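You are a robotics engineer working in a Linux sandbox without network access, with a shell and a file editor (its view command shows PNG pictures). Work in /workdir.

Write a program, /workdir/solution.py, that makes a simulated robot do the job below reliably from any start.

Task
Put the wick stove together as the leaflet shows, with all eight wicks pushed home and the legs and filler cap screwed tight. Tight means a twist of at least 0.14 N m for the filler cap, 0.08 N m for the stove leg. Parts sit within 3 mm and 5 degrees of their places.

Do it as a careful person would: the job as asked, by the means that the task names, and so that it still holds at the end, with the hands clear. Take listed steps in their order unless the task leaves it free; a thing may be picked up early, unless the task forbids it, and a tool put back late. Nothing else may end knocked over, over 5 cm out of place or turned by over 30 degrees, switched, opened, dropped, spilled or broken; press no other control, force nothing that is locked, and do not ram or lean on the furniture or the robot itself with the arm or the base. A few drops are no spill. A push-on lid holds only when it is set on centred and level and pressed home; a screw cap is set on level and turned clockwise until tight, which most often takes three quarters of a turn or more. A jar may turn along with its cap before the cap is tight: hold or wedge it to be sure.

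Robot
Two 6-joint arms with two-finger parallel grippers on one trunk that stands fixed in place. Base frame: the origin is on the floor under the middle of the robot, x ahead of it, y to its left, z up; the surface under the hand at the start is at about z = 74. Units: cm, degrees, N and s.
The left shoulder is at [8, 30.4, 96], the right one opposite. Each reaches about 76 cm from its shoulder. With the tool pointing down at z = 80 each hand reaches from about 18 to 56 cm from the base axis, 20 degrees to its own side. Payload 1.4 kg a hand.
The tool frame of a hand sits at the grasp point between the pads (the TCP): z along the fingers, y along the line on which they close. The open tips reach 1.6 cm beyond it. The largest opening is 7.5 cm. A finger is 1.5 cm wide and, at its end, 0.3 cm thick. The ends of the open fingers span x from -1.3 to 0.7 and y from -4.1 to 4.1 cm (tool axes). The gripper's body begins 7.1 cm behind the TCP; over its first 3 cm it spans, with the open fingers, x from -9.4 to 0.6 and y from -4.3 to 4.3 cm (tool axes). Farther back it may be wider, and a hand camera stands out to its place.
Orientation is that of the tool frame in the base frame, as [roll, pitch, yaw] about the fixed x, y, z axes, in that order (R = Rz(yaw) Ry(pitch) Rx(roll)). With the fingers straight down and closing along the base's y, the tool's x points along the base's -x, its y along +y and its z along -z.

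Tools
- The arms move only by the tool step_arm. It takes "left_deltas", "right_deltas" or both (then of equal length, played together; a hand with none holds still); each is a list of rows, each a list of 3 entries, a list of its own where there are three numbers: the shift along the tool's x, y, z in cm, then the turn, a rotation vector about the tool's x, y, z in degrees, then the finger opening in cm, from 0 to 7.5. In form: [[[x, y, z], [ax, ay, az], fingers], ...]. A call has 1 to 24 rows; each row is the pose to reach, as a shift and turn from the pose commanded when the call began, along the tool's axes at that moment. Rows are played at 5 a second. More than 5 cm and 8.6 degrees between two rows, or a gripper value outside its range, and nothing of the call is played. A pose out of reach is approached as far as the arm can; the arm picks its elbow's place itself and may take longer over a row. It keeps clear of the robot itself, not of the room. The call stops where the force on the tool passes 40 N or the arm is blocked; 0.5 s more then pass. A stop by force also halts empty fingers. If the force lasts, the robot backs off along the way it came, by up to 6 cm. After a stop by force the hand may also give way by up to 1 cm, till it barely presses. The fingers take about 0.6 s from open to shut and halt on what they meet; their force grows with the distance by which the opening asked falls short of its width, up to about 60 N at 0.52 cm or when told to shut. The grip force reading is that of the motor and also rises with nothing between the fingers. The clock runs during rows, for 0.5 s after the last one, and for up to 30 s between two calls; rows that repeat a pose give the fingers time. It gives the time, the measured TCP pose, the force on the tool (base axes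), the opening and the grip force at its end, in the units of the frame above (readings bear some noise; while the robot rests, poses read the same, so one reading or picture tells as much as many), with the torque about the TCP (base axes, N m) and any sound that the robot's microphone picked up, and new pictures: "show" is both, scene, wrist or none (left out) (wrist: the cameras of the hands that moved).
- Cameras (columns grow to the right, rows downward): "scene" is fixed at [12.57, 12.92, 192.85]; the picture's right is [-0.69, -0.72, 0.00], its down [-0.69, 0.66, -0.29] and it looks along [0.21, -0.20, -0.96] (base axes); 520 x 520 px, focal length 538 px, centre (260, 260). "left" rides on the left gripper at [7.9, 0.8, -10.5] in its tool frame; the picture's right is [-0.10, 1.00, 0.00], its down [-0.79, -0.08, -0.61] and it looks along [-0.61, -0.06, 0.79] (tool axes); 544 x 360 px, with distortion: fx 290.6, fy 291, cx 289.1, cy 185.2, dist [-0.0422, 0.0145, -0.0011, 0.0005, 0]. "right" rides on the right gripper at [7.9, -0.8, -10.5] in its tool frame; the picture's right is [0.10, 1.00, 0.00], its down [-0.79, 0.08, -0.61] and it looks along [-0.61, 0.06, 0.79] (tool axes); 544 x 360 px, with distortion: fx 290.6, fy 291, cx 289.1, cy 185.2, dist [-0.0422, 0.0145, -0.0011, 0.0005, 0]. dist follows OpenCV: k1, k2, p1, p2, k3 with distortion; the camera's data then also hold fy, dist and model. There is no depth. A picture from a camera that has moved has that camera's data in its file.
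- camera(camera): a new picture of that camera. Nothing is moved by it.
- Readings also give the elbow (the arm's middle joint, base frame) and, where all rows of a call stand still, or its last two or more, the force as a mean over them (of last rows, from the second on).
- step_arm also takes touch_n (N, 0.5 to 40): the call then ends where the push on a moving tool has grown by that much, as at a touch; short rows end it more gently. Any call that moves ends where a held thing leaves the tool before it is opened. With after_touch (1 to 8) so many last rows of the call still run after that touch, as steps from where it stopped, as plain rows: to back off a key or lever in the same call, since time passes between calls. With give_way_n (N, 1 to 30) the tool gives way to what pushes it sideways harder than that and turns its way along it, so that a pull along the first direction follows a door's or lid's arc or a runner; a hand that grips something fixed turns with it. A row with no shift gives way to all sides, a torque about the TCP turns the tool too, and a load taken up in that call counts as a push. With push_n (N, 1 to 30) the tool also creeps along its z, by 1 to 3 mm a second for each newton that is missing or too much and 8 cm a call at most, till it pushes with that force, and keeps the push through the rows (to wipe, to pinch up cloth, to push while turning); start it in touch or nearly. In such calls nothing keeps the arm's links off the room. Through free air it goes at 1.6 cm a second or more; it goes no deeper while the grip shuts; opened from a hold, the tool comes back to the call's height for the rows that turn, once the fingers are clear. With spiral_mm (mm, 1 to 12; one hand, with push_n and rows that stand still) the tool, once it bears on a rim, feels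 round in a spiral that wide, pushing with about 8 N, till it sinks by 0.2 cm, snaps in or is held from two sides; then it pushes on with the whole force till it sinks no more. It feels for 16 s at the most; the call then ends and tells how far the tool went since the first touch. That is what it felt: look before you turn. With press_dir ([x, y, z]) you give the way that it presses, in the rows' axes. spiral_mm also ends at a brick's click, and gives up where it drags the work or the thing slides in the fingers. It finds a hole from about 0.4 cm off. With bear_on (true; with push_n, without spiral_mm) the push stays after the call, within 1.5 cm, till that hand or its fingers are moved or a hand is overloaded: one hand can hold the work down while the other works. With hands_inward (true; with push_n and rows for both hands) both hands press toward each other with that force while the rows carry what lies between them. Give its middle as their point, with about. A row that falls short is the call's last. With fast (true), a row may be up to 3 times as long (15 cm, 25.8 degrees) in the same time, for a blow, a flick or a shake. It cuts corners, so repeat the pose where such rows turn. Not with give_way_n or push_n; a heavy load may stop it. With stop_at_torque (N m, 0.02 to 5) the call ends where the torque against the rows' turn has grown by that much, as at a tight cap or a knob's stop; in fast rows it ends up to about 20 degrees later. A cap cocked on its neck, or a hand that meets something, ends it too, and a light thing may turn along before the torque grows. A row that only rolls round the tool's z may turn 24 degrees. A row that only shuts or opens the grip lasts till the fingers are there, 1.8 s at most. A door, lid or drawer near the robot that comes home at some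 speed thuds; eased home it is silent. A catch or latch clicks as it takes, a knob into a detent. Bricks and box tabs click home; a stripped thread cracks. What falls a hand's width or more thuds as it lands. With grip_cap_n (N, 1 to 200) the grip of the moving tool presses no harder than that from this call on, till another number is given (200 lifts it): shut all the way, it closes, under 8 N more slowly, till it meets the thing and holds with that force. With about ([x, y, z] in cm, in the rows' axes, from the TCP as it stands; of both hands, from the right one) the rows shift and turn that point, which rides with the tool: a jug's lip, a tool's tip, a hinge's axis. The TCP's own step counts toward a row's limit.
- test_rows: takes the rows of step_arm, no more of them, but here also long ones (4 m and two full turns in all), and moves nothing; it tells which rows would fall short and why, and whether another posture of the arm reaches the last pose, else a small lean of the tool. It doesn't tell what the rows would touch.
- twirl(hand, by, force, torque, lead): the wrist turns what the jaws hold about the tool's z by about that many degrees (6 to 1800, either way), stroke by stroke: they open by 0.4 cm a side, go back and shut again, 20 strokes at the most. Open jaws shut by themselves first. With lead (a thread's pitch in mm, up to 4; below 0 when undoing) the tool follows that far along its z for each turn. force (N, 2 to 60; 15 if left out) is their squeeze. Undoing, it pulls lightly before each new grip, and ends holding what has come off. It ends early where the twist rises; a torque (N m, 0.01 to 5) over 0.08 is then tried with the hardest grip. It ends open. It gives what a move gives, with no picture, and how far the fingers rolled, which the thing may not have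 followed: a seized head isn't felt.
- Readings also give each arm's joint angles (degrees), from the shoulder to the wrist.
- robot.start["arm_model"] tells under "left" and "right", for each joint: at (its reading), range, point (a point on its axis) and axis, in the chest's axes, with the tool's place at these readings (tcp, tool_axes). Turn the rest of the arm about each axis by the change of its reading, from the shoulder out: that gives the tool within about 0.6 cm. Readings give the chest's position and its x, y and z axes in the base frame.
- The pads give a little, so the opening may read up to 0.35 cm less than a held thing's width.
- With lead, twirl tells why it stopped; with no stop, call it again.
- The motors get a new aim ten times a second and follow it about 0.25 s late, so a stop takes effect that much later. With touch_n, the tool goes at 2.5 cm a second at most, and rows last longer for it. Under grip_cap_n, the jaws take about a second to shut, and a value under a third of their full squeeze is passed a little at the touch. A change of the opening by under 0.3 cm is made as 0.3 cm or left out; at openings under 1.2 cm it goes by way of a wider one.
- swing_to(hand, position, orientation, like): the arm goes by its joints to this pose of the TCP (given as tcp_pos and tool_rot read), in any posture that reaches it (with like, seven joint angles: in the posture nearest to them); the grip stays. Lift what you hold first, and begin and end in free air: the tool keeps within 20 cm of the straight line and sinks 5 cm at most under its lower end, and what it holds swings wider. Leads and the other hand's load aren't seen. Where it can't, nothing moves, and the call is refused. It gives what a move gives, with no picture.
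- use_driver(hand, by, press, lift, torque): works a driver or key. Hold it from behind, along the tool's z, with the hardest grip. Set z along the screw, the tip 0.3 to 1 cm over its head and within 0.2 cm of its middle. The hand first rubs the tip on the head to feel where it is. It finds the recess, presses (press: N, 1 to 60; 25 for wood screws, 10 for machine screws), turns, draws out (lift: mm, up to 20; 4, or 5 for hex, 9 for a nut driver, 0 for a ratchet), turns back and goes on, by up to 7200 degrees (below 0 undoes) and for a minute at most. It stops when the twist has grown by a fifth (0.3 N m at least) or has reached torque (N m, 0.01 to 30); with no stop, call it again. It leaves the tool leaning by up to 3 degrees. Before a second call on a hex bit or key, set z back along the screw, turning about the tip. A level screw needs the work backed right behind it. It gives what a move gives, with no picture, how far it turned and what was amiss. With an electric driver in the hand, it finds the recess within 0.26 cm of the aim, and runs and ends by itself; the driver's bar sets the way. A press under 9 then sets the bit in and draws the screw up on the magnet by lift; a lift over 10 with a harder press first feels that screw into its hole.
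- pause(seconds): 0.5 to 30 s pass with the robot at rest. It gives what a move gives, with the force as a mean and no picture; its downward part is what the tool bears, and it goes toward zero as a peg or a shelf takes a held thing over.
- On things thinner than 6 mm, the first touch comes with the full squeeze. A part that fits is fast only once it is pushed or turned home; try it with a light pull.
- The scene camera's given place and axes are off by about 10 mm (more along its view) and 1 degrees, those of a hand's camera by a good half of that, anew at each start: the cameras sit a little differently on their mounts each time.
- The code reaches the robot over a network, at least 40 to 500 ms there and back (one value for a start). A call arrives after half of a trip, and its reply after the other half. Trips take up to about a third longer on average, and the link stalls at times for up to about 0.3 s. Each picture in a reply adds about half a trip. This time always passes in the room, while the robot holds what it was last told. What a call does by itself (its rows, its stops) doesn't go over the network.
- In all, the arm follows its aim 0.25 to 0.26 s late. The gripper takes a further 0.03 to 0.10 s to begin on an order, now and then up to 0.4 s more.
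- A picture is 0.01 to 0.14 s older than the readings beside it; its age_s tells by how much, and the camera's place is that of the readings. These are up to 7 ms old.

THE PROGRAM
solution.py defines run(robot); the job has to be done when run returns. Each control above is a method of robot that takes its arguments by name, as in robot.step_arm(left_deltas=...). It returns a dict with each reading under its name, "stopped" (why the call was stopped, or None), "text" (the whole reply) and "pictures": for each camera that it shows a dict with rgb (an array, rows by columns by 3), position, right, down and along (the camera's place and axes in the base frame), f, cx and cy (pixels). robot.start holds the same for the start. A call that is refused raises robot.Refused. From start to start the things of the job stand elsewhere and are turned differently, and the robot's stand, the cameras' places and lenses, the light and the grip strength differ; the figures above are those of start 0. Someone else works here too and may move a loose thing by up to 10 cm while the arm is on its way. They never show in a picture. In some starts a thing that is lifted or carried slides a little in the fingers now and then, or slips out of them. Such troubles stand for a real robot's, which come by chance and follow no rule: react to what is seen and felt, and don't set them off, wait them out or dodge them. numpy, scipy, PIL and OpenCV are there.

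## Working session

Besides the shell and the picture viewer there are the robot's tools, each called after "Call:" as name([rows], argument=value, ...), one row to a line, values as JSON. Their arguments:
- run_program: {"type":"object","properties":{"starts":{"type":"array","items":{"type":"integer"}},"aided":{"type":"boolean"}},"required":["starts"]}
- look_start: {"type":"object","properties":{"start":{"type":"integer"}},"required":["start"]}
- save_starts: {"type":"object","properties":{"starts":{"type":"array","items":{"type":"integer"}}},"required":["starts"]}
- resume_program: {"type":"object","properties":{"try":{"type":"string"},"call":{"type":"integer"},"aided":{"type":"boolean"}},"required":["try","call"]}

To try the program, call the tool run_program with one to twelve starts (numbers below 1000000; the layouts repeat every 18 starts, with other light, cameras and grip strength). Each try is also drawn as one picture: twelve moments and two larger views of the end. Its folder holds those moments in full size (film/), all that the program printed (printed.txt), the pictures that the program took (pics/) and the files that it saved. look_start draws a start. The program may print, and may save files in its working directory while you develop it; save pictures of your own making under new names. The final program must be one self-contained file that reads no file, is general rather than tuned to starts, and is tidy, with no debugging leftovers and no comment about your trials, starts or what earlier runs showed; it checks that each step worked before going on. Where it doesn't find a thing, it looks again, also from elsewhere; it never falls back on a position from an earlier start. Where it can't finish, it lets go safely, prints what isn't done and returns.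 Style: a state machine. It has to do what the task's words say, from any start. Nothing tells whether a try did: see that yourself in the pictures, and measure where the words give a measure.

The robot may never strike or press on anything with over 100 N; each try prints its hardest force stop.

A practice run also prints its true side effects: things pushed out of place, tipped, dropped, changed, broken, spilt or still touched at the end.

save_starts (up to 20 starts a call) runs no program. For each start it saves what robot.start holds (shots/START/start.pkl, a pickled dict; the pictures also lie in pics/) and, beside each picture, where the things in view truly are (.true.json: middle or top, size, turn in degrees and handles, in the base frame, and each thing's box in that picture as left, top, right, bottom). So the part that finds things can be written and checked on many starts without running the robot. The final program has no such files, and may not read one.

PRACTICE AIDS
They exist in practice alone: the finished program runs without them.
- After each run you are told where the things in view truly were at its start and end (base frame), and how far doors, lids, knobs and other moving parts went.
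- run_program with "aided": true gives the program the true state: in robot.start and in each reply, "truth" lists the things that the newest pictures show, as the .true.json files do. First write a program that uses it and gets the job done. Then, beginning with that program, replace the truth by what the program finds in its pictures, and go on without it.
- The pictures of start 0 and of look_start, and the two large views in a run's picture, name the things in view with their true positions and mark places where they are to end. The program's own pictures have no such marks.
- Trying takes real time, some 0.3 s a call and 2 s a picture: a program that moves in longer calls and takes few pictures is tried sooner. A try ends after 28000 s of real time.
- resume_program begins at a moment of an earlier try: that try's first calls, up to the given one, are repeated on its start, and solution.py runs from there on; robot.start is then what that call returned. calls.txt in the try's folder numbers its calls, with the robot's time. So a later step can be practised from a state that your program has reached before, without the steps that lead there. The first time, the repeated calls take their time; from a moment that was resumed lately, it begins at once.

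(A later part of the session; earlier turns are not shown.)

View /tmp/m0.png

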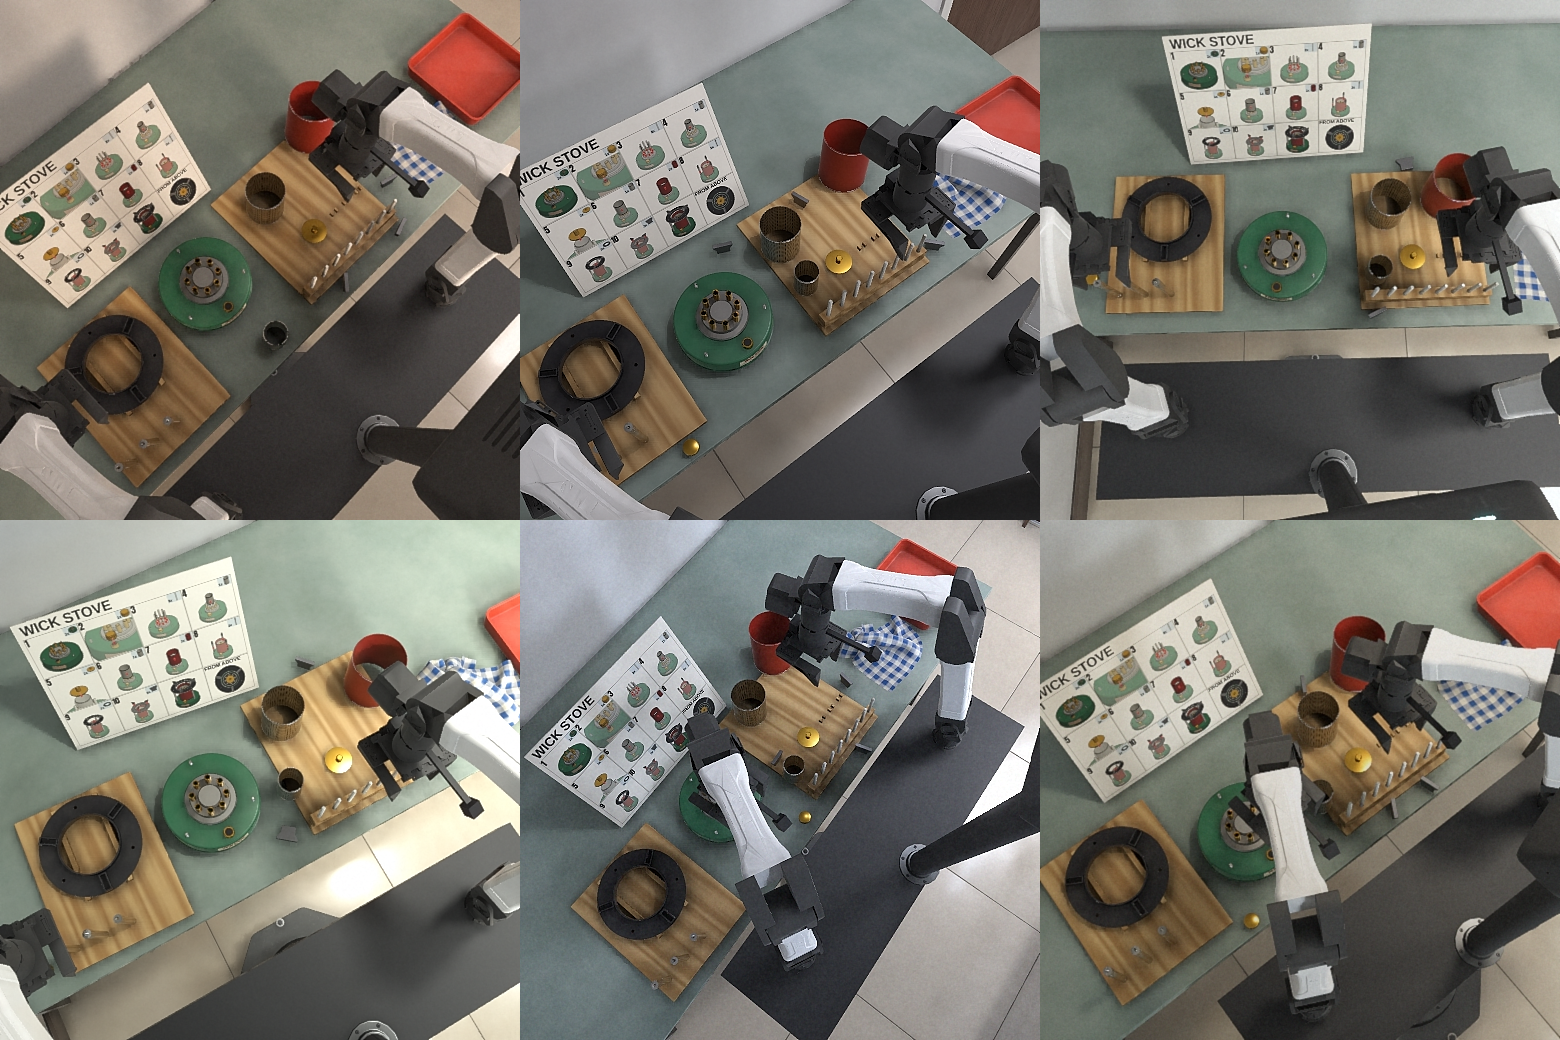

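View /tmp/m1.png

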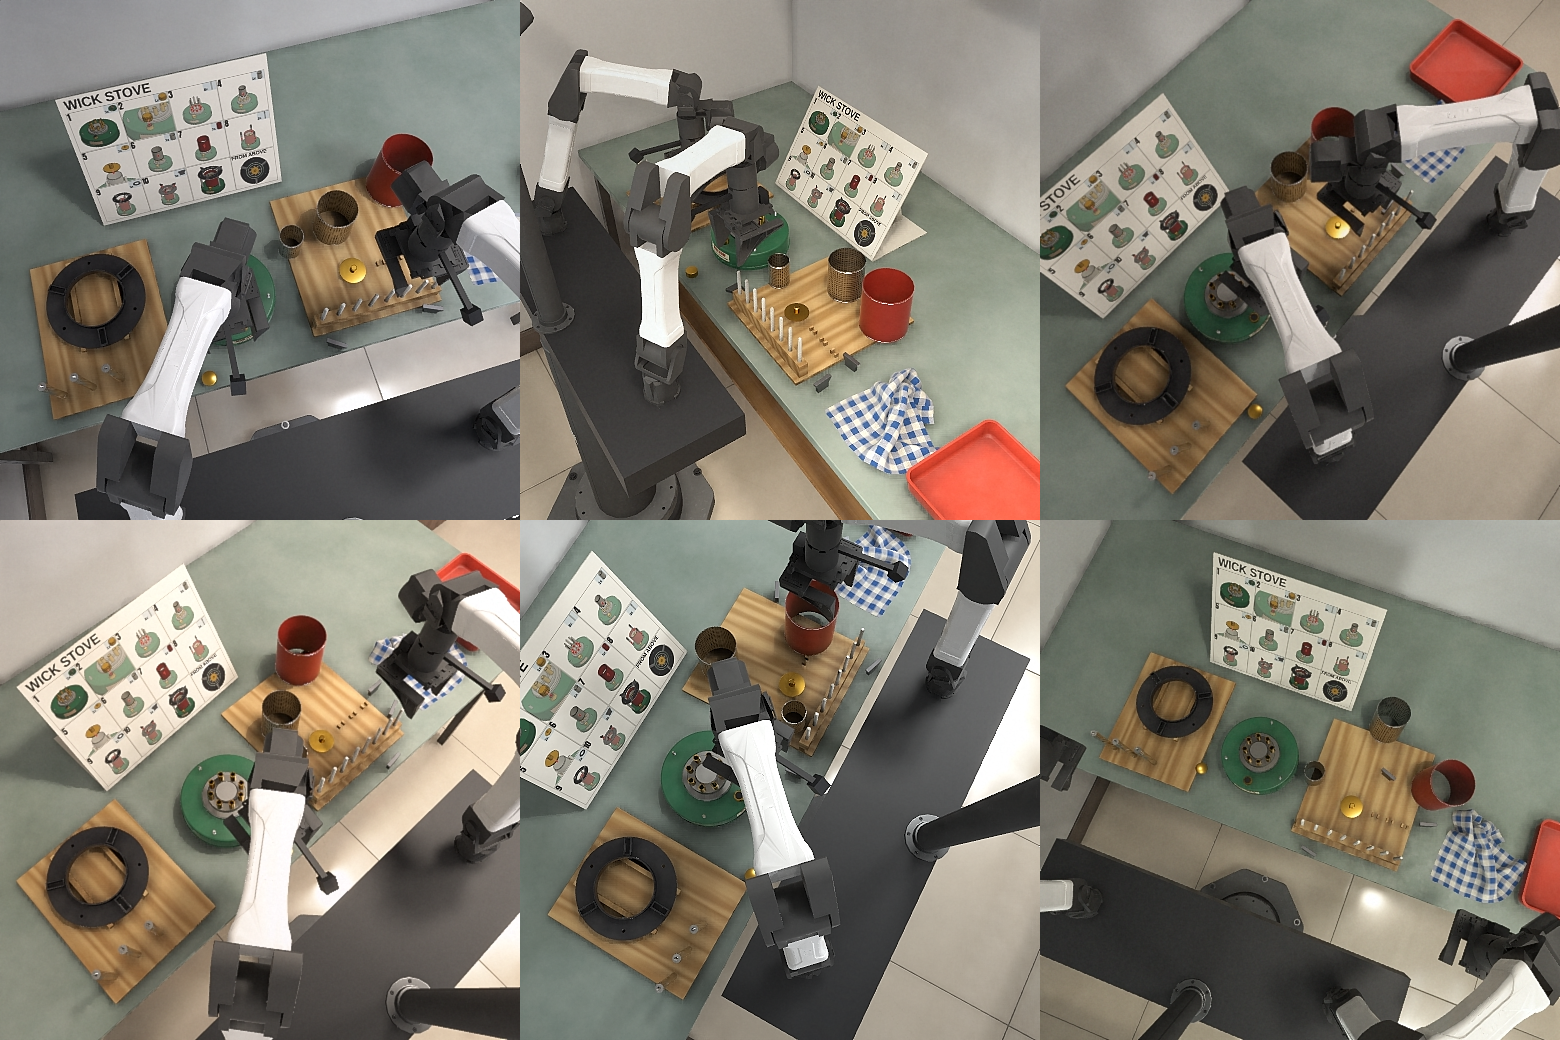

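View /tmp/m2.png

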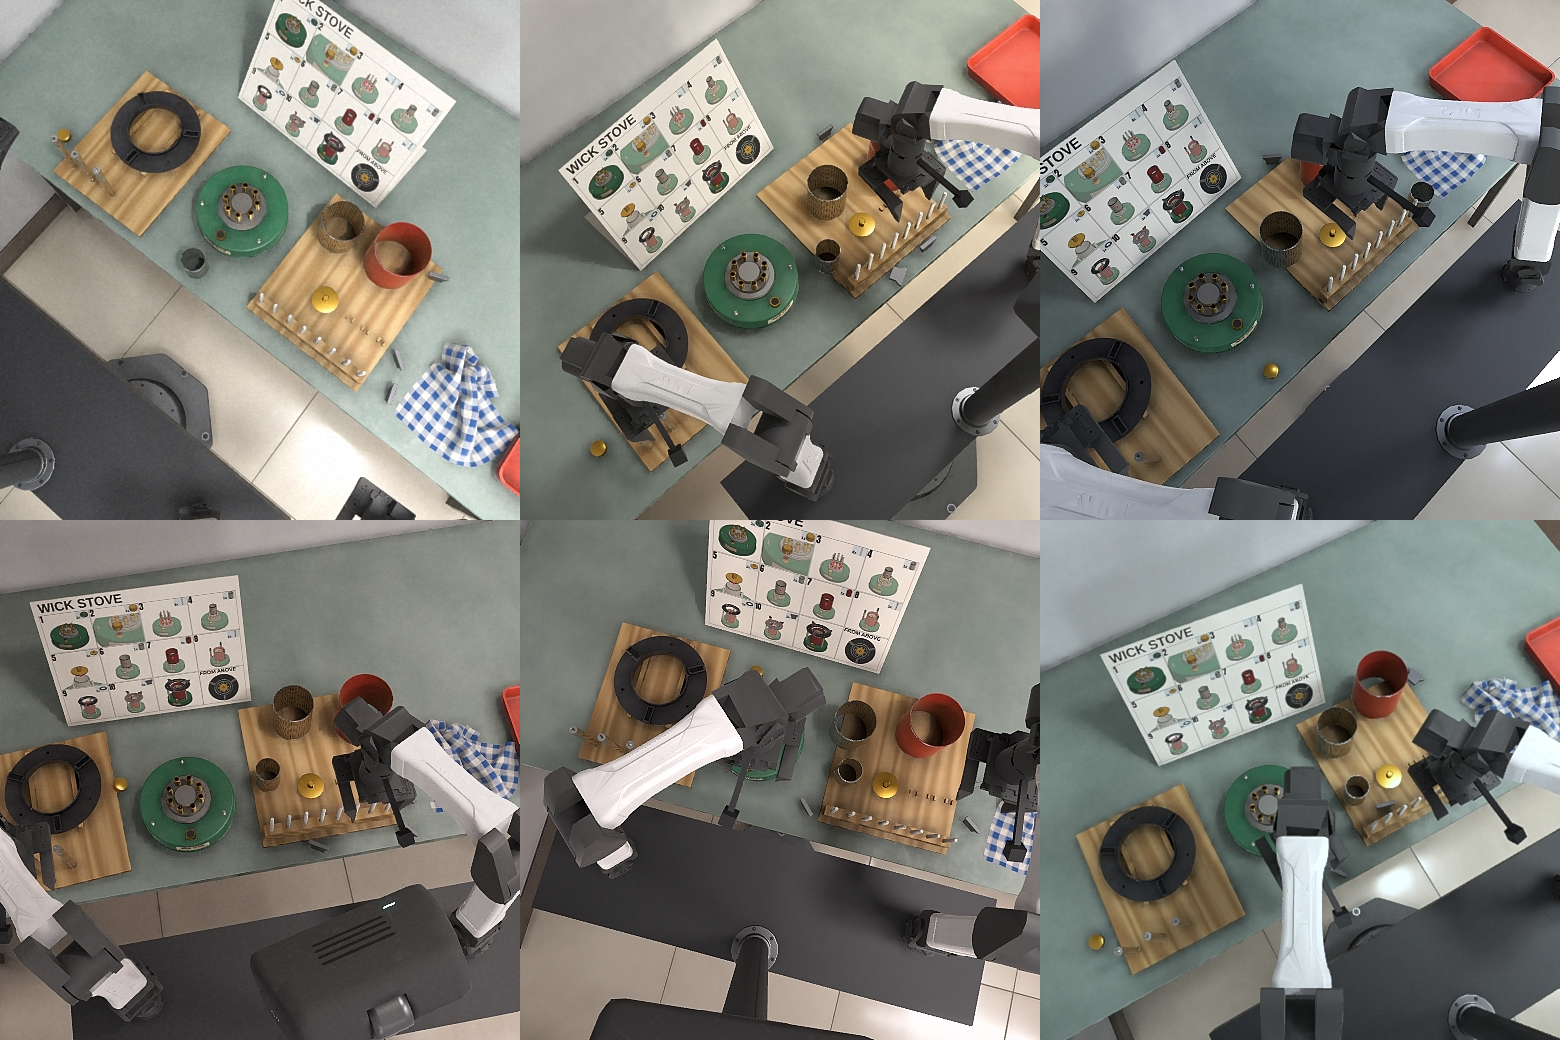

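```bash
cd /workdir; cat > dev/base.py <<'E'
import numpy as np, cv2, pickle, time, os
from scipy.spatial.transform import Rotation as Rot

def rpy(r): return Rot.from_euler('xyz', r, degrees=True).as_matrix()
def Rz(a): return Rot.from_euler('z', a, degrees=True).as_matrix()
def Ry(a): return Rot.from_euler('y', a, degrees=True).as_matrix()
def Rx(a): return Rot.from_euler('x', a, degrees=True).as_matrix()
DOWN = np.diag([-1., 1., -1.])
def down(yaw=0., pitch=0., roll=0.): return Rz(yaw) @ Ry(pitch) @ Rx(roll) @ DOWN
def rotvec(R): return Rot.from_matrix(R).as_rotvec(degrees=True)

class Bot:
    def __init__(s, robot):
        s.r = robot; s.last = robot.start; s.log = []
        s.open = {h: robot.start[h + '_opening'] for h in ('left', 'right')}
    def pose(s, h):
        return np.array(s.last[h + '_tcp_pos']), rpy(s.last[h + '_tool_rot'])
    def take(s, r):
        s.last = {**s.last, **r}; return r
    def rows(s, h, p, R, op=None, step=4., rstep=8., hold=0):
        p0, R0 = s.pose(h)
        if op is not None: s.open[h] = op
        d = R0.T @ (np.array(p, float) - p0); w = rotvec(R0.T @ R)
        n = int(max(1, np.ceil(np.linalg.norm(d) / step), np.ceil(np.linalg.norm(w) / rstep)))
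        rows = [[(d * k / n).tolist(), (w * k / n).tolist(), s.open[h]] for k in range(1, n + 1)]
        return rows + [rows[-1]] * hold
    def move(s, h, p, R, op=None, step=4., hold=0, **kw):
        rows = s.rows(h, p, R, op, step, hold=hold)
        if len(rows) > 24:
            s.take(s.r.step_arm(**{h + '_deltas': rows[:20]}, **kw)); return s.move(h, p, R, op, step, hold, **kw)
        r = s.take(s.r.step_arm(**{h + '_deltas': rows}, **kw))
        if r['stopped']: print('stopped', r['stopped'])
        return r
    def go(s, h, p, R, op=None, n=2):
        for i in range(n):
            s.move(h, p, R, op)
            q, Q = s.pose(h)
            print(h, 'at', q, 'err', np.round(q - p, 2), np.round(rotvec(Q @ R.T), 1))
    def pic(s, c, tag=''):
        r = s.take(s.r.camera(camera=c))
        s.log.append((tag, c, dict(s.last)))
        return r['pictures'][c]
    def dump(s):
        pickle.dump(s.log, open('log.pkl', 'wb'))
E
cat > dev/e1.py <<'E'
def run(robot):
    b = Bot(robot)
    print(os.getcwd(), os.listdir('.'), os.path.exists('/workdir/dev'))
    print([a for a in dir(robot)])
    print(robot.start.get('truth'))
    b.go('left', [30, 42, 105], down(0))
    for y in (-6, 2, 10, 18):
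        b.go('right', [45, y, 104], down(0, -15), n=1)
        if y == -6: print(b.last['text'])
        b.go('right', [55, y, 100], down(0, -25), n=1)
        b.pic('right')
        b.go('right', [60, y, 105], down(0, -25), n=1)
        b.pic('right')
    print(b.last['text'])
    b.pic('scene')
    b.dump()
E
cat dev/base.py dev/e1.py > solution.py
python3 - <<'E'
import pickle,numpy as np
d=pickle.load(open('/workdir/shots/0/start.pkl','rb'))['pictures']['scene']
def ray(u,v): return d['along']+d['right']*(u-260)/d['f']+d['down']*(v-260)/d['f']
def at(u,v,z): r=ray(u,v); return d['position']+r*(z-d['position'][2])/r[2]
print(at(211,193,74),at(67,310,74),[at(150,82,z) for z in (85,90,95,100)])
E
```

```text
[ 59.40781592 -15.47872589  74.        ] [60.51521235 27.1477285  74.        ] [array([ 85.86103072, -21.47557339,  85.        ]), array([ 82.46320824, -19.88097101,  90.        ]), array([ 79.06538577, -18.28636863,  95.        ]), array([ 75.6675633 , -16.69176625, 100.        ])]
```

```bash
cd /workdir; cat > dev/e1.py <<'E'
def run(robot):
    b = Bot(robot)
    print(os.getcwd(), os.listdir('.'), os.path.exists('/workdir/dev'))
    print([a for a in dir(robot)])
    print(robot.start.get('truth'))
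    b.go('left', [30, 45, 105], down(0))
    b.go('right', [45, -12, 106], down(0, -20), n=1)
    print(b.last['text'])
    for (x, z), ys in (((66, 104), (-8, 2, 12, 20)), ((62, 96), (20, 12, 2, -8)), ((58, 90), (-8, 2, 12, 20))):
        for y in ys:
            b.go('right', [x, y, z], down(0, -35), n=1)
            b.pic('right')
    print(b.last['text'])
    b.go('right', [45, 10, 106], down(0, -20), n=1)
    b.go('right', [30, -45, 106], down(0, 0), n=1)
    b.pic('scene')
    b.dump()
E
cat dev/base.py dev/e1.py > solution.py
```

```text
(no output)
```

Call:
run_program(starts=[0], aided=true)

```text
start 0: the program ran to its end; ended at 31 s after 30 calls; force stops 0; side effects: none; picture: runs/003_start0/film.png
truly, at the start (base frame, cm): stove tank middle [42.3, 2.2, 79.0], turned -92.0 degrees; cotton wick middle [25.5, -13.7, 80.2], turned -90.0 degrees; cotton wick middle [25.5, -17.2, 80.2], turned -90.0 degrees; cotton wick middle [25.5, -20.7, 80.2], turned -90.0 degrees; cotton wick middle [25.5, -24.2, 80.2], turned -90.0 degrees; cotton wick middle [25.5, -27.7, 80.2], turned -90.0 degrees; cotton wick middle [25.5, -31.2, 80.2], turned -90.0 degrees; cotton wick middle [25.5, -34.7, 80.2], turned -90.0 degrees; cotton wick middle [25.5, -38.2, 80.2], turned -90.0 degrees; narrow pierced sleeve middle [23.5, -0.7, 77.5], turned 111.0 degrees; flame spreader middle [34.5, -24.0, 76.3], turned -90.0 degrees; wide pierced sleeve middle [46.6, -20.2, 79.9], turned -171.0 degrees; burner casing middle [53.5, -41.6, 80.9], turned -56.0 degrees; top ring middle [43.0, 27.7, 77.0], turned -93.0 degrees; pan rest middle [21.0, -20.2, 75.5], turned -42.0 degrees; pan rest middle [21.3, -38.6, 75.5], turned -71.0 degrees
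truly, at the end (base frame, cm): stove tank middle [42.3, 2.2, 79.0], turned -92.0 degrees; cotton wick middle [25.5, -13.7, 80.2], turned -90.0 degrees; cotton wick middle [25.5, -17.2, 80.2], turned -90.0 degrees; cotton wick middle [25.5, -20.7, 80.2], turned -90.0 degrees; cotton wick middle [25.5, -24.2, 80.2], turned -90.0 degrees; cotton wick middle [25.5, -27.7, 80.2], turned -90.0 degrees; cotton wick middle [25.5, -31.2, 80.2], turned -90.0 degrees; cotton wick middle [25.5, -34.7, 80.2], turned -90.0 degrees; cotton wick middle [25.5, -38.2, 80.2], turned -90.0 degrees; narrow pierced sleeve middle [23.5, -0.7, 77.5], turned 111.0 degrees; flame spreader middle [34.5, -24.0, 76.3], turned -90.0 degrees; wide pierced sleeve middle [46.6, -20.2, 79.9], turned -171.0 degrees; burner casing middle [53.5, -41.6, 80.9], turned -56.0 degrees; top ring middle [43.0, 27.7, 77.0], turned -93.0 degrees; pan rest middle [21.0, -20.2, 75.5], turned -42.0 degrees; pan rest middle [21.3, -38.6, 75.5], turned -71.0 degrees
tre': [53.5, -41.6, 80.9], 'size': [11.2, 11.2, 12.5], 'yaw': -56.0, 'tilt': 7, 'foot_top_z': [73.9, 87.8]}, {'name': 'top ring', 'centre': [43.0, 27.7, 77.0], 'size': [20.8, 20.8, 1.6], 'yaw': -93.0, 'tilt': 0, 'foot_top_z': [76.2, 77.8]}, {'name': 'pan rest', 'centre': [21.0, -20.2, 75.5], 'size': [4.4, 0.9, 3.0], 'yaw': -42.0, 'tilt': 0, 'foot_top_z': [74.0, 77.0]}, {'name': 'pan rest', 'centre': [21.3, -38.6, 75.5], 'size': [4.4, 0.9, 3.0], 'yaw': -71.0, 'tilt': 0, 'foot_top_z': [74.0, 77.0]}]
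left at [ 30.16  43.   103.  ] err [ 0.16 -2.   -2.  ] [0.7 0.1 0.3]
left at [ 30.12  43.12 103.07] err [ 0.12 -1.88 -1.93] [ 0.5 -0.2 -0.1]
right at [ 44.87 -12.02 106.  ] err [-0.13 -0.02  0.  ] [ 0.3 -0.2  0.5]
clock: 4.9
left_tcp_pos: [30.11, 43.13, 103.07]
left_tool_rot: [179.5, 0.2, 179.9]
left_force: [1.8, 0.4, -0.4]
left_moment: [0.01, 0.0, 0.01]
left_opening: 7.5
left_grip_force: 0.1
left_joint angles: [-24.5, 9.9, 0.0, 82.2, 87.5, 90.4, -24.6]
left_elbow: [11.9, 32.7, 121.99]
right_tcp_pos: [44.87, -12.02, 106.0]
right_tool_rot: [179.7, 20.2, -179.6]
right_force: [-3.9, -1.9, -0.8]
right_moment: [0.04, -0.02, 0.04]
right_opening: 7.5
right_grip_force: 0.0
right_joint angles: [25.6, 34.8, 0.0, 39.3, 87.4, 98.2, 23.9]
right_elbow: [21.38, -22.6, 117.7]
right joints allow a turn about the tool's z of: [90.0, 0.0]
chest position: [-0.0, -0.02, 95.99]
chest axes: [[1.0, 0.0, 0.0], [0.0, 1.0, 0.0], [0.0, 0.0, 1.0]]
right at [ 45.99 -11.77 105.71] err [-20.01  -3.77   1.71] [ 0.2 14.1  0.1]
right at [ 46.82 -11.23 105.53] err [-19.18 -13.23   1.53] [ 0.4 13.2  0.2]
right at [ 47.31 -10.53 105.23] err [-18.69 -22.53   1.23] [ 0.3 12.4  0.3]
right at [ 47.69  -9.84 104.98] err [-18.31 -29.84   0.98] [ 0.7 11.6  0.6]
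right at [ 48.15  -8.83 104.67] err [-13.85 -28.83   8.67] [ 0.9 10.9  0.2]
right at [ 48.53  -8.2  104.17] err [-13.47 -20.2    8.17] [ 0.8 10.3  0.4]
right at [ 49.3   -7.65 103.8 ] err [-12.7   -9.65   7.8 ] [1.  9.5 0.5]
right at [ 53.27  -7.76 100.99] err [-8.73  0.24  4.99] [0.6 6.1 0.2]
right at [57.81 -8.13 89.96] err [-0.19 -0.13 -0.04] [-0.1  0.1  0.1]
right at [58.08 -0.63 90.06] err [ 0.08 -2.63  0.06] [-0.1 -0.1  0.2]
right at [58.07 -0.5  90.1 ] err [  0.07 -12.5    0.1 ] [ 0.1 -0.3  0.1]
right at [57.97 -0.32 90.01] err [-3.000e-02 -2.032e+01  1.000e-02] [ 0.1 -0.3  0.1]
taken
right at [5.732e+01 2.000e-02 9.017e+01] err [ 12.32  -9.98 -15.83] [  0.  -14.6   0.3]
right at [ 32.37 -40.34 104.37] err [ 2.37  4.66 -1.63] [-0.1 -3.9 -0.2]
```

```bash
cd /workdir; ls -R runs/003_start0 | head -70; head -c 900 runs/003_start0/printed.txt; echo; cat runs/003_start0/calls.txt | cut -c1-250 | head -40
```

```text
runs/003_start0:
calls.txt
film
film.png
log.pkl
pics
printed.txt
solution.py

runs/003_start0/film:
00_0s.png
01_6s.png
02_6s.png
03_11s.png
04_17s.png
05_17s.png
06_23s.png
07_23s.png
08_30s.png
09_30s.png
10_30s.png
11_31s.png

runs/003_start0/pics:
000_left.json
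000_left.png
000_right.json
000_right.png
000_scene.json
000_scene.png
006_right.json
006_right.png
008_right.json
008_right.png
010_right.json
010_right.png
012_right.json
012_right.png
015_right.json
015_right.png
017_right.json
017_right.png
019_right.json
019_right.png
022_right.json
022_right.png
024_right.json
024_right.png
026_right.json
026_right.png
029_right.json
029_right.png
031_right.json
031_right.png
035_scene.json
035_scene.png
/workdir/runs/003_start0 ['.link', 'solution.py', 'printed.txt', 'pics'] True
['Refused', '__class__', '__copy__', '__deepcopy__', '__delattr__', '__dict__', '__dir__', '__doc__', '__eq__', '__firstlineno__', '__format__', '__ge__', '__getattr__', '__getattribute__', '__getstate__', '__gt__', '__hash__', '__init__', '__init_subclass__', '__le__', '__lt__', '__module__', '__ne__', '__new__', '__reduce__', '__reduce_ex__', '__repr__', '__setattr__', '__sizeof__', '__static_attributes__', '__str__', '__subclasshook__', '__weakref__', '_answer', '_n', 'start']
[{'name': 'stove tank', 'centre': [42.3, 2.2, 79.0], 'size': [20.0, 20.0, 10.0], 'yaw': -92.0, 'tilt': 0, 'foot_top_z': [74.0, 84.0]}, {'name': 'cotton wick', 'centre': [25.5, -13.7, 80.2], 'size': [0.8, 0.8, 10.4], 'yaw': -90.0, 'tilt': 0, 'foot_top_z': [75.0, 85.4]}, {'name': 'cotton wick', 'centre': [25.5, -17.2, 80.2], 'size': [0.8
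1 1.3 s step_arm
2 2.5 s step_arm
3 4.9 s step_arm
4 6.0 s step_arm
5 6.3 s camera
6 7.6 s step_arm
7 7.9 s camera
8 9.2 s step_arm
9 9.6 s camera
10 10.8 s step_arm
11 11.1 s camera
12 12.4 s step_arm
13 12.7 s camera
14 14.2 s step_arm
15 14.5 s camera
16 15.7 s step_arm
17 16.0 s camera
18 17.4 s step_arm
19 17.8 s camera
20 19.4 s step_arm
21 19.8 s camera
22 21.5 s step_arm
23 21.9 s camera
24 23.0 s step_arm
25 23.4 s camera
26 24.7 s step_arm
27 25.1 s camera
28 26.4 s step_arm
29 29.9 s step_arm
30 30.3 s camera
```

View /workdir/runs/003_start0/film.png

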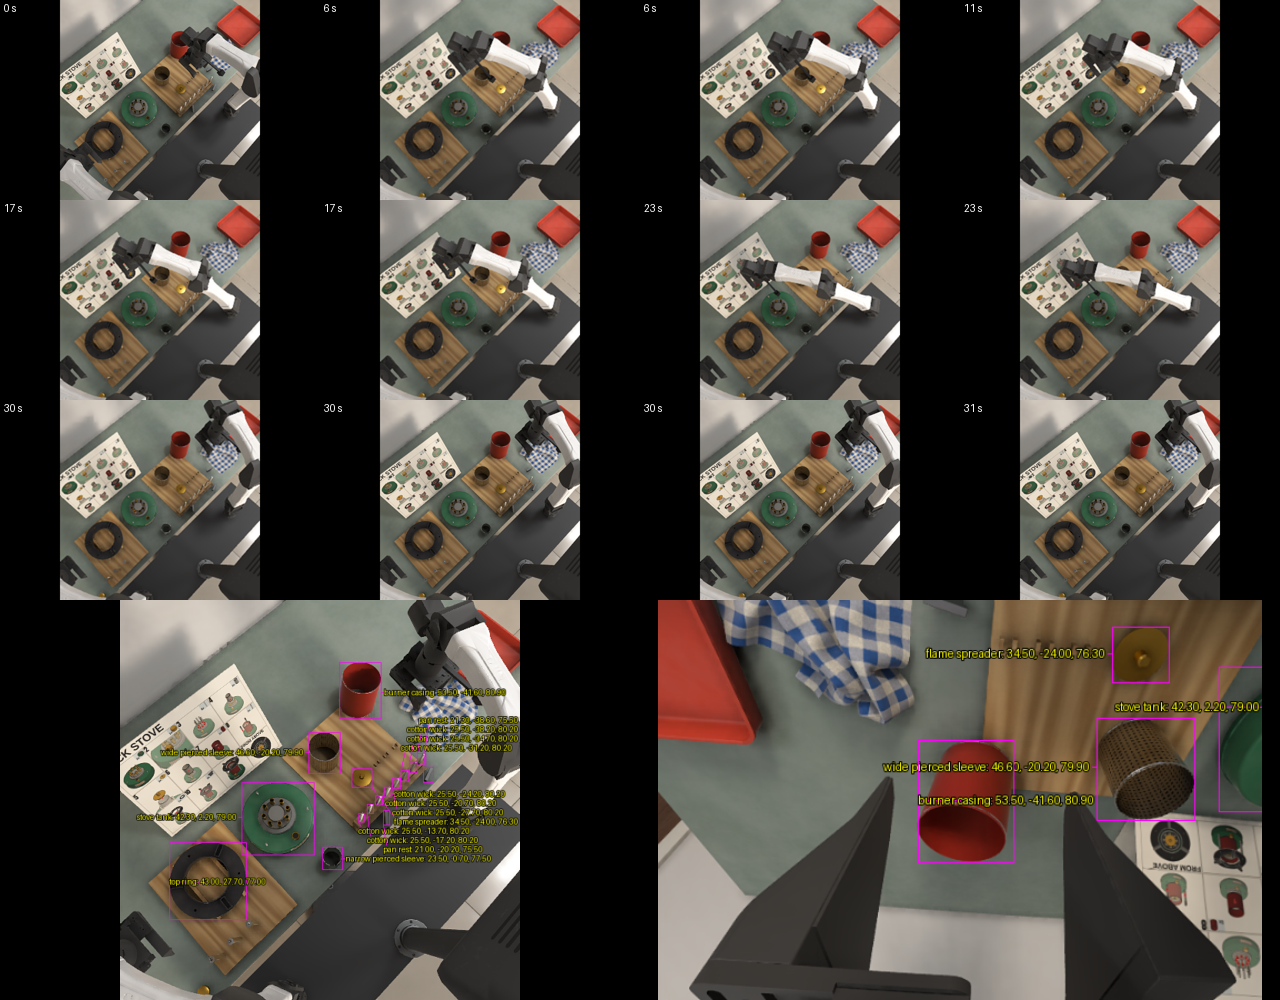

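```bash
cd /workdir; python3 - <<'E'
from PIL import Image
import glob
fs=['022','024','026','031']
ims=[Image.open(f'runs/003_start0/pics/{f}_right.png').rotate(180).resize((816,540),Image.LANCZOS) for f in fs]
M=Image.new('RGB',(1632,1080))
for k,i in enumerate(ims): M.paste(i,((k%2)*816,(k//2)*540))
M.save('/tmp/a.png')
E
```

```text
(no output)
```

View /tmp/a.png

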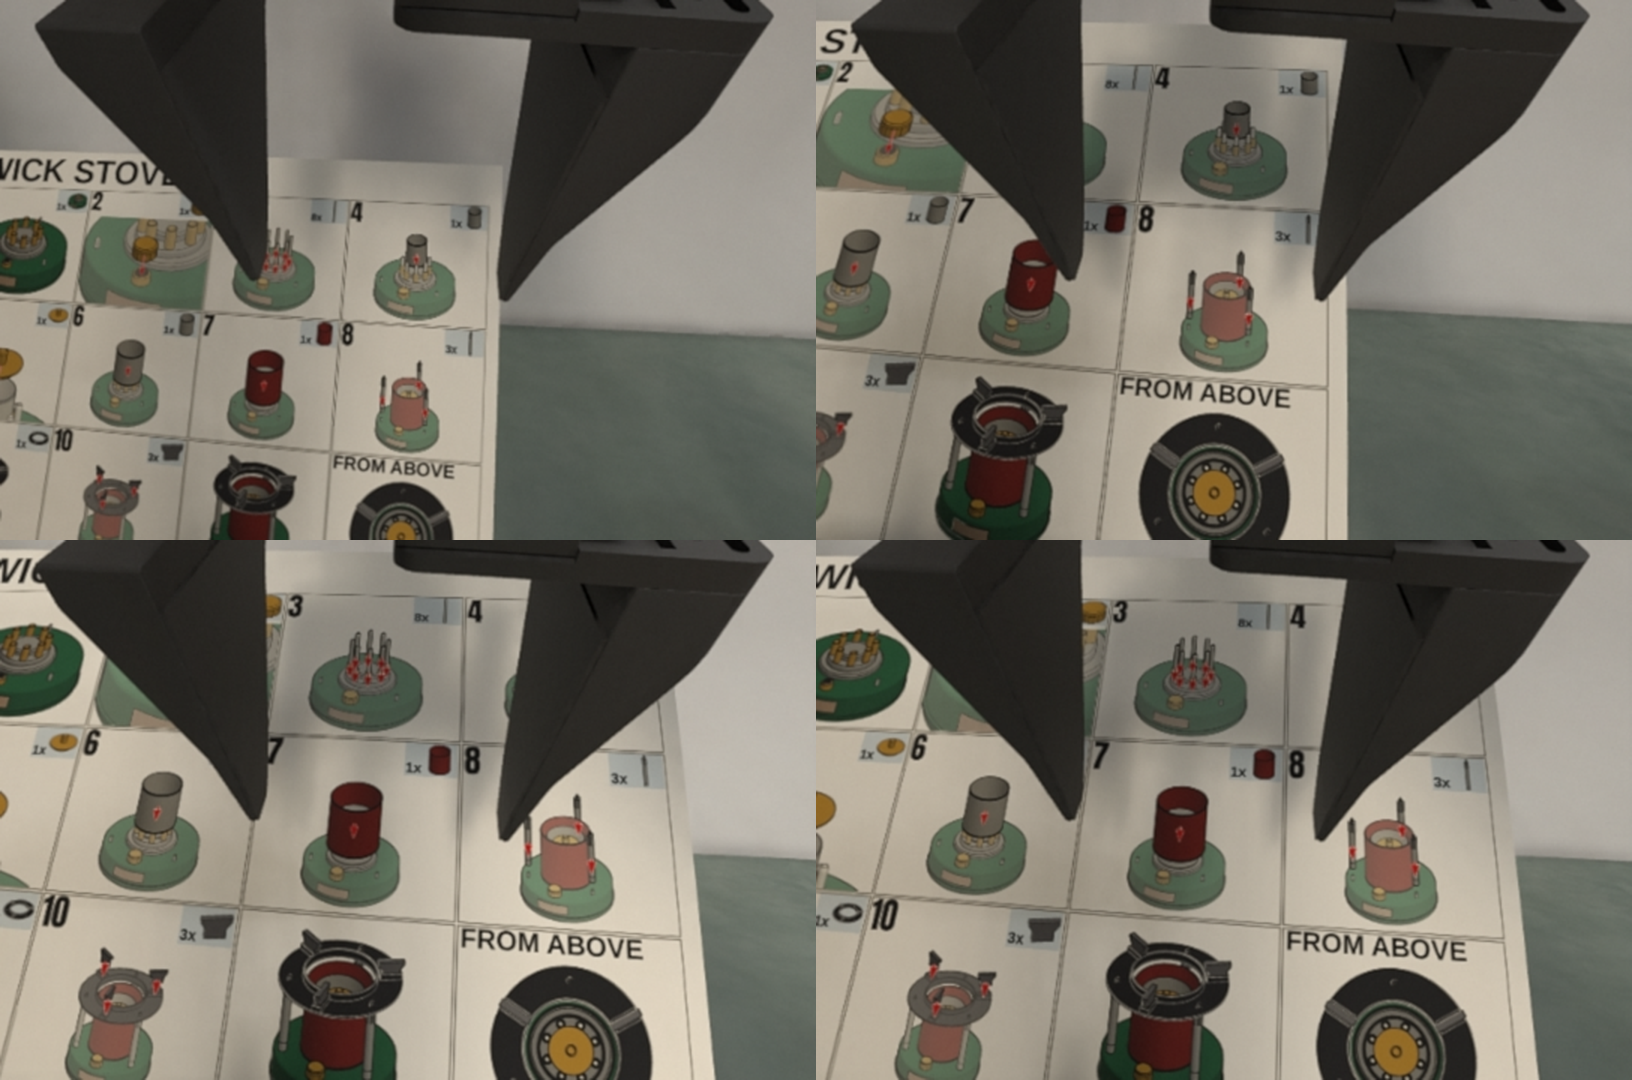

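```bash
cd /workdir; cat >> dev/base.py <<'E'

SIDE = {'right': 1., 'left': -1.}
UPPER, FORE, BEND, WRIST = 26.40, 25.22, 13.76, 7.44
WRIST_IN_TOOL = np.array([-4.41, 0., -16.59])
LO = np.array([-148, -88, 2, -88, 2, -118.]); HI = np.array([173, 118, 175, 88, 178, 118.])
def sd(a): return np.sin(np.radians(a))
def cd(a): return np.cos(np.radians(a))
def fk(h, q):
    s = SIDE[h]; j1, j2, j4, j5, j6, j7 = q
    phi = j2 + j4 + j5
    r = 2 + UPPER * sd(j2) + FORE * sd(j2 + j4 - BEND) + WRIST * sd(phi)
    z = 96 + UPPER * cd(j2) + FORE * cd(j2 + j4 - BEND) + WRIST * cd(phi)
    W = np.array([6 + r * cd(s * j1), -30 * s + r * sd(s * j1), z])
    R = Rz(s * j1) @ Ry(phi - 180) @ Rx(-s * (j6 - 90)) @ Rz(-s * j7) @ DOWN
    return W - R @ WRIST_IN_TOOL, R
def ik(h, p, R):
    s = SIDE[h]
    W = np.asarray(p, float) + R @ WRIST_IN_TOOL - [6, -30 * s, 96]
    a = np.degrees(np.arctan2(W[1], W[0]))
    M = Rz(-a) @ R @ DOWN
    ey, ex, ez = Rot.from_matrix(M).as_euler('YXZ', degrees=True)
    phi = ey + 180
    r = np.hypot(W[0], W[1]) - 2 - WRIST * sd(phi); z = W[2] - WRIST * cd(phi)
    d = np.hypot(r, z)
    c = (d * d - UPPER ** 2 - FORE ** 2) / (2 * UPPER * FORE)
    e = np.degrees(np.arccos(np.clip(c, -1, 1)))
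    j2 = np.degrees(np.arctan2(r, z) - np.arctan2(FORE * sd(e), UPPER + FORE * cd(e)))
    q = np.array([s * a, j2, e + BEND, phi - j2 - e - BEND, 90 - s * ex, -s * ez])
    return q, UPPER + FORE - d, min((q - LO).min(), (HI - q).min())
def joints(r, h): return np.array(r[h + '_joint angles'])[[0, 1, 3, 4, 5, 6]]
E
python3 - <<'E'
exec(open('/workdir/dev/base.py').read())
np.set_printoptions(precision=2,suppress=True,linewidth=200)
L=pickle.load(open('/workdir/runs/003_start0/log.pkl','rb'))
for t,c,r in L[::2]+[(0,0,pickle.load(open(f'/workdir/shots/{s}/start.pkl','rb'))) for s in (1,5,9)]:
  for h in ('right','left'):
    if h=='left' and t!=0: continue
    q=joints(r,h); p,R=fk(h,q)
    print(h,q,p-r[h+'_tcp_pos'],rotvec(R.T@rpy(r[h+'_tool_rot'])), ik(h,r[h+'_tcp_pos'],rpy(r[h+'_tool_rot'])))
print('max radius by z (rows) and pitch (cols), neutral roll')
print('   ',np.arange(0,91,10))
for z in (76,80,85,90,95,100,105,110):
    out=[]
    for pit in range(0,91,10):
        ok=[r for r in np.arange(10,80,.5) if (lambda a:a[1]>0.3 and a[2]>1)(ik('right',[6+r,-30,z],down(0,-pit)))]
        out.append((float(ok[0]),float(ok[-1])) if ok else None)
    print(z,out)
E
```

```text
right [25.5 38.  34.7 88.2 98.7 24. ] [-0.01  0.02  0.  ] [-0.04  0.02  0.  ] (array([25.45, 38.  , 34.72, 88.18, 98.63, 23.95]), np.float64(0.8603788294467734), np.float64(-0.17987913644900289))
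right [26.4 41.8 29.5 88.  99.5 24.5] [-0.01 -0.01  0.02] [-0.03  0.09 -0.01] (array([26.39, 42.04, 29.09, 88.23, 99.43, 24.48]), np.float64(0.46113972600701914), np.float64(-0.230417871697))
right [ 28.   45.5  24.6  88.  100.3  26. ] [-0.03  0.02 -0.03] [-0.05 -0.02  0.1 ] (array([ 27.94,  45.65,  24.23,  88.16, 100.24,  26.03]), np.float64(0.21521321558639528), np.float64(-0.16246918175356484))
right [ 28.8  50.2  18.1  88.5 101.   26.3] [-0.04  0.01  0.02] [0.04 0.02 0.08] (array([ 28.77,  50.84,  16.88,  89.11, 101.01,  26.35]), np.float64(0.01909359218353046), np.float64(-1.111583991092786))
right [ 25.5  48.4  57.9  41.5 104.2  21.2] [0.   0.05 0.02] [ 0.04 -0.02  0.  ] (array([ 25.47,  48.33,  58.08,  41.38, 104.23,  21.17]), np.float64(3.8112596573205124), np.float64(46.621560173574515))
right [ 32.6  70.   16.3  62.8 108.   27.5] [-0.01  0.01  0.02] [0.06 0.01 0.04] (array([ 32.6 ,  70.68,  14.97,  63.49, 108.05,  27.55]), np.float64(0.0028673483554939594), np.float64(12.968131949987635))
right [-19.2  10.   78.5  87.8  88.8 -19. ] [ 0.    0.   -0.01] [ 0.03 -0.01  0.04] (array([-19.2 ,   9.98,  78.5 ,  87.8 ,  88.83, -18.96]), np.float64(8.016918865789293), np.float64(0.20288636218337786))
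right [11.5  6.9 96.9 76.1 89.8 11.3] [-0.05  0.02 -0.  ] [ 0.02 -0.04 -0.  ] (array([11.46,  6.96, 96.82, 76.09, 89.82, 11.26]), np.float64(12.967454123731002), np.float64(11.914777067477786))
left [-21.3   5.5  98.5  75.7  90.4 -21.1] [ 0.04 -0.02  0.  ] [-0.02  0.04 -0.1 ] (array([-21.35,   5.46,  98.56,  75.71,  90.43, -21.05]), np.float64(13.493330751437021), np.float64(12.290718450774094))
right [32.2 17.9 83.3 78.5 89.7 32.2] [ 0.02 -0.    0.04] [0.11 0.09 0.  ] (array([32.24, 18.  , 83.28, 78.56, 89.75, 32.24]), np.float64(9.206078908088166), np.float64(9.438791753376904))
left [26.4  8.3 87.2 84.6 89.8 26.2] [-0.    0.   -0.01] [-0.04  0.02 -0.  ] (array([26.41,  8.34, 87.13, 84.66, 89.82, 26.21]), np.float64(10.219206139829218), np.float64(3.340498943693916))
right [-17.4   8.2  95.4  76.3  90.5 -17.6] [0.   0.02 0.05] [-0.01  0.05  0.1 ] (array([-17.44,   8.25,  95.45,  76.24,  90.51, -17.54]), np.float64(12.56408425755886), np.float64(11.759036547792107))
left [49.3 27.8 69.4 82.6 90.  49.1] [-0.02  0.01 -0.01] [ 0.05 -0.07 -0.1 ] (array([49.28, 27.75, 69.45, 82.52, 90.02, 49.18]), np.float64(5.973279054680816), np.float64(5.481392324643082))
max radius by z (rows) and pitch (cols), neutral roll
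    [ 0 10 20 30 40 50 60 70 80 90]
76 [(10.0, 48.5), (10.0, 52.5), (14.5, 57.0), (19.0, 61.0), (23.0, 65.0), (26.5, 68.5), (32.0, 71.5), (41.5, 73.5), (51.0, 74.5), (58.5, 74.5)]
80 [(10.0, 48.0), (10.0, 52.0), (10.0, 56.5), (16.0, 61.0), (21.5, 65.0), (26.5, 68.5), (30.0, 71.5), (37.0, 74.0), (48.0, 75.5), (57.0, 76.0)]
85 [(10.0, 47.0), (10.0, 51.0), (10.0, 55.5), (10.0, 60.0), (11.5, 64.0), (22.0, 68.0), (28.5, 71.5), (32.0, 74.0), (42.0, 76.0), (53.5, 76.5)]
90 [(10.0, 45.0), (10.0, 49.5), (10.0, 54.0), (10.0, 58.5), (10.0, 63.0), (14.0, 67.0), (18.5, 70.5), (29.5, 73.5), (33.5, 76.0), (47.5, 77.0)]
95 [(10.0, 41.0), (10.0, 47.0), (10.0, 51.5), (10.0, 56.5), (10.0, 61.0), (10.5, 65.5), (16.0, 69.5), (20.0, 73.0), (30.0, 75.5), (34.5, 77.0)]
100 [(10.0, 34.5), (10.0, 43.0), (10.0, 49.0), (10.0, 53.5), (10.0, 58.5), (10.0, 63.5), (12.5, 67.5), (17.0, 71.5), (21.5, 74.5), (29.5, 76.5)]
105 [None, (16.0, 35.0), (11.0, 44.5), (10.0, 50.0), (10.0, 55.5), (10.0, 60.5), (12.5, 65.5), (14.5, 69.5), (18.0, 73.0), (22.0, 75.5)]
110 [None, None, (20.0, 35.5), (13.0, 45.5), (10.0, 51.0), (10.0, 57.0), (12.5, 62.0), (14.5, 67.0), (16.0, 71.0), (18.5, 73.5)]
```

```bash
cd /workdir; cat >> dev/base.py <<'E'
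CAM = {'right': np.array([7.9, -0.8, -10.5]), 'left': np.array([7.9, 0.8, -10.5])}
def bearing(h, p): return np.degrees(np.arctan2(p[1] + 30 * SIDE[h], p[0] - 6))
def view_pose(h, tgt, dist, yaw, pitch, ang=24., roll=0.):
    R = down(bearing(h, tgt) + yaw, -pitch, roll)
    d = R @ np.array([-sd(ang), 0, cd(ang)])
    return np.array(tgt, float) - dist * d - R @ CAM[h], R
def ok(h, p, R, m=0.4):
    q, slack, lim = ik(h, p, R); return slack > m and lim > 1
E
cat > dev/e2.py <<'E'
def run(robot):
    b = Bot(robot)
    def look(h, tag, tgt, dist, yaw, pitch, ang=24., zmin=0):
        p, R = view_pose(h, tgt, dist, yaw, pitch, ang)
        cz = (p + R @ CAM[h])[2]
        if not ok(h, p, R) or min(p[2] - 1.6, cz - 3) < zmin:
            print('skip', h, tag, dist, yaw, pitch, np.round(p, 1), ok(h, p, R)); return
        b.move(h, p, R, hold=2)
        b.pic(h, tag)
        print(len(b.log) - 1, h, tag, dist, yaw, pitch, np.round(p, 1), np.round(b.pose(h)[0] - p, 2))
    T = [42.3, 2.2, 82]
    b.move('right', [30, -40, 100], down(0, -10))
    for d, yaw, pit in [(28, 0, 10), (22, 0, 0), (20, 0, 10), (20, 0, 25), (22, 0, 40), (22, 40, 25), (22, 80, 10), (22, 40, 5), (22, -40, 5), (22, -80, 10), (22, -40, 25), (30, 0, 25)]:
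        look('left', 'tank', T, d, yaw, pit, zmin=85)
    for d, yaw, pit in [(28, 0, 0), (22, 0, -15), (20, 0, 10), (20, 60, 10), (20, -60, 10), (26, 0, 30)]:
        look('left', 'ring', [43, 27.7, 77], d, yaw, pit, zmin=80)
    b.move('left', [35, 33, 100], down(0, -10))
    for d, yaw, pit in [(30, 0, 0), (30, 50, 10), (30, -50, 10)]:
        look('left', 'legs', [26, 33, 84], d, yaw, pit, zmin=94)
    b.move('left', [30, 45, 100], down(0, -10))
    for d, yaw, pit in [(28, 0, 10), (22, 0, 10), (20, 0, 25), (22, 0, 40), (22, 40, 25), (22, -40, 25), (30, 0, 25)]:
        look('right', 'tank', T, d, yaw, pit, zmin=85)
    b.move('right', [35, -15, 100], down(0, -10))
    for tag, tgt, zm in [('wide', [46.6, -20.2, 82], 86), ('casing', [53.5, -41.6, 84], 88), ('spreader', [34.5, -24, 76], 78), ('wick', [25.5, -22, 80], 86), ('narrow', [23.5, -0.7, 79], 86)]:
        for d, yaw, pit in [(24, 0, 0), (21, 0, -15), (24, 0, 25), (22, -50, 10)]:
            look('right', tag, tgt, d, yaw, pit, zmin=max(zm, 86) if tag != 'spreader' else 83)
        p, R = b.pose('right'); p[2] = 97; b.move('right', p, down(0, -15))
    b.dump()
E
cat dev/base.py dev/e2.py > solution.py
```

```text
(no output)
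```

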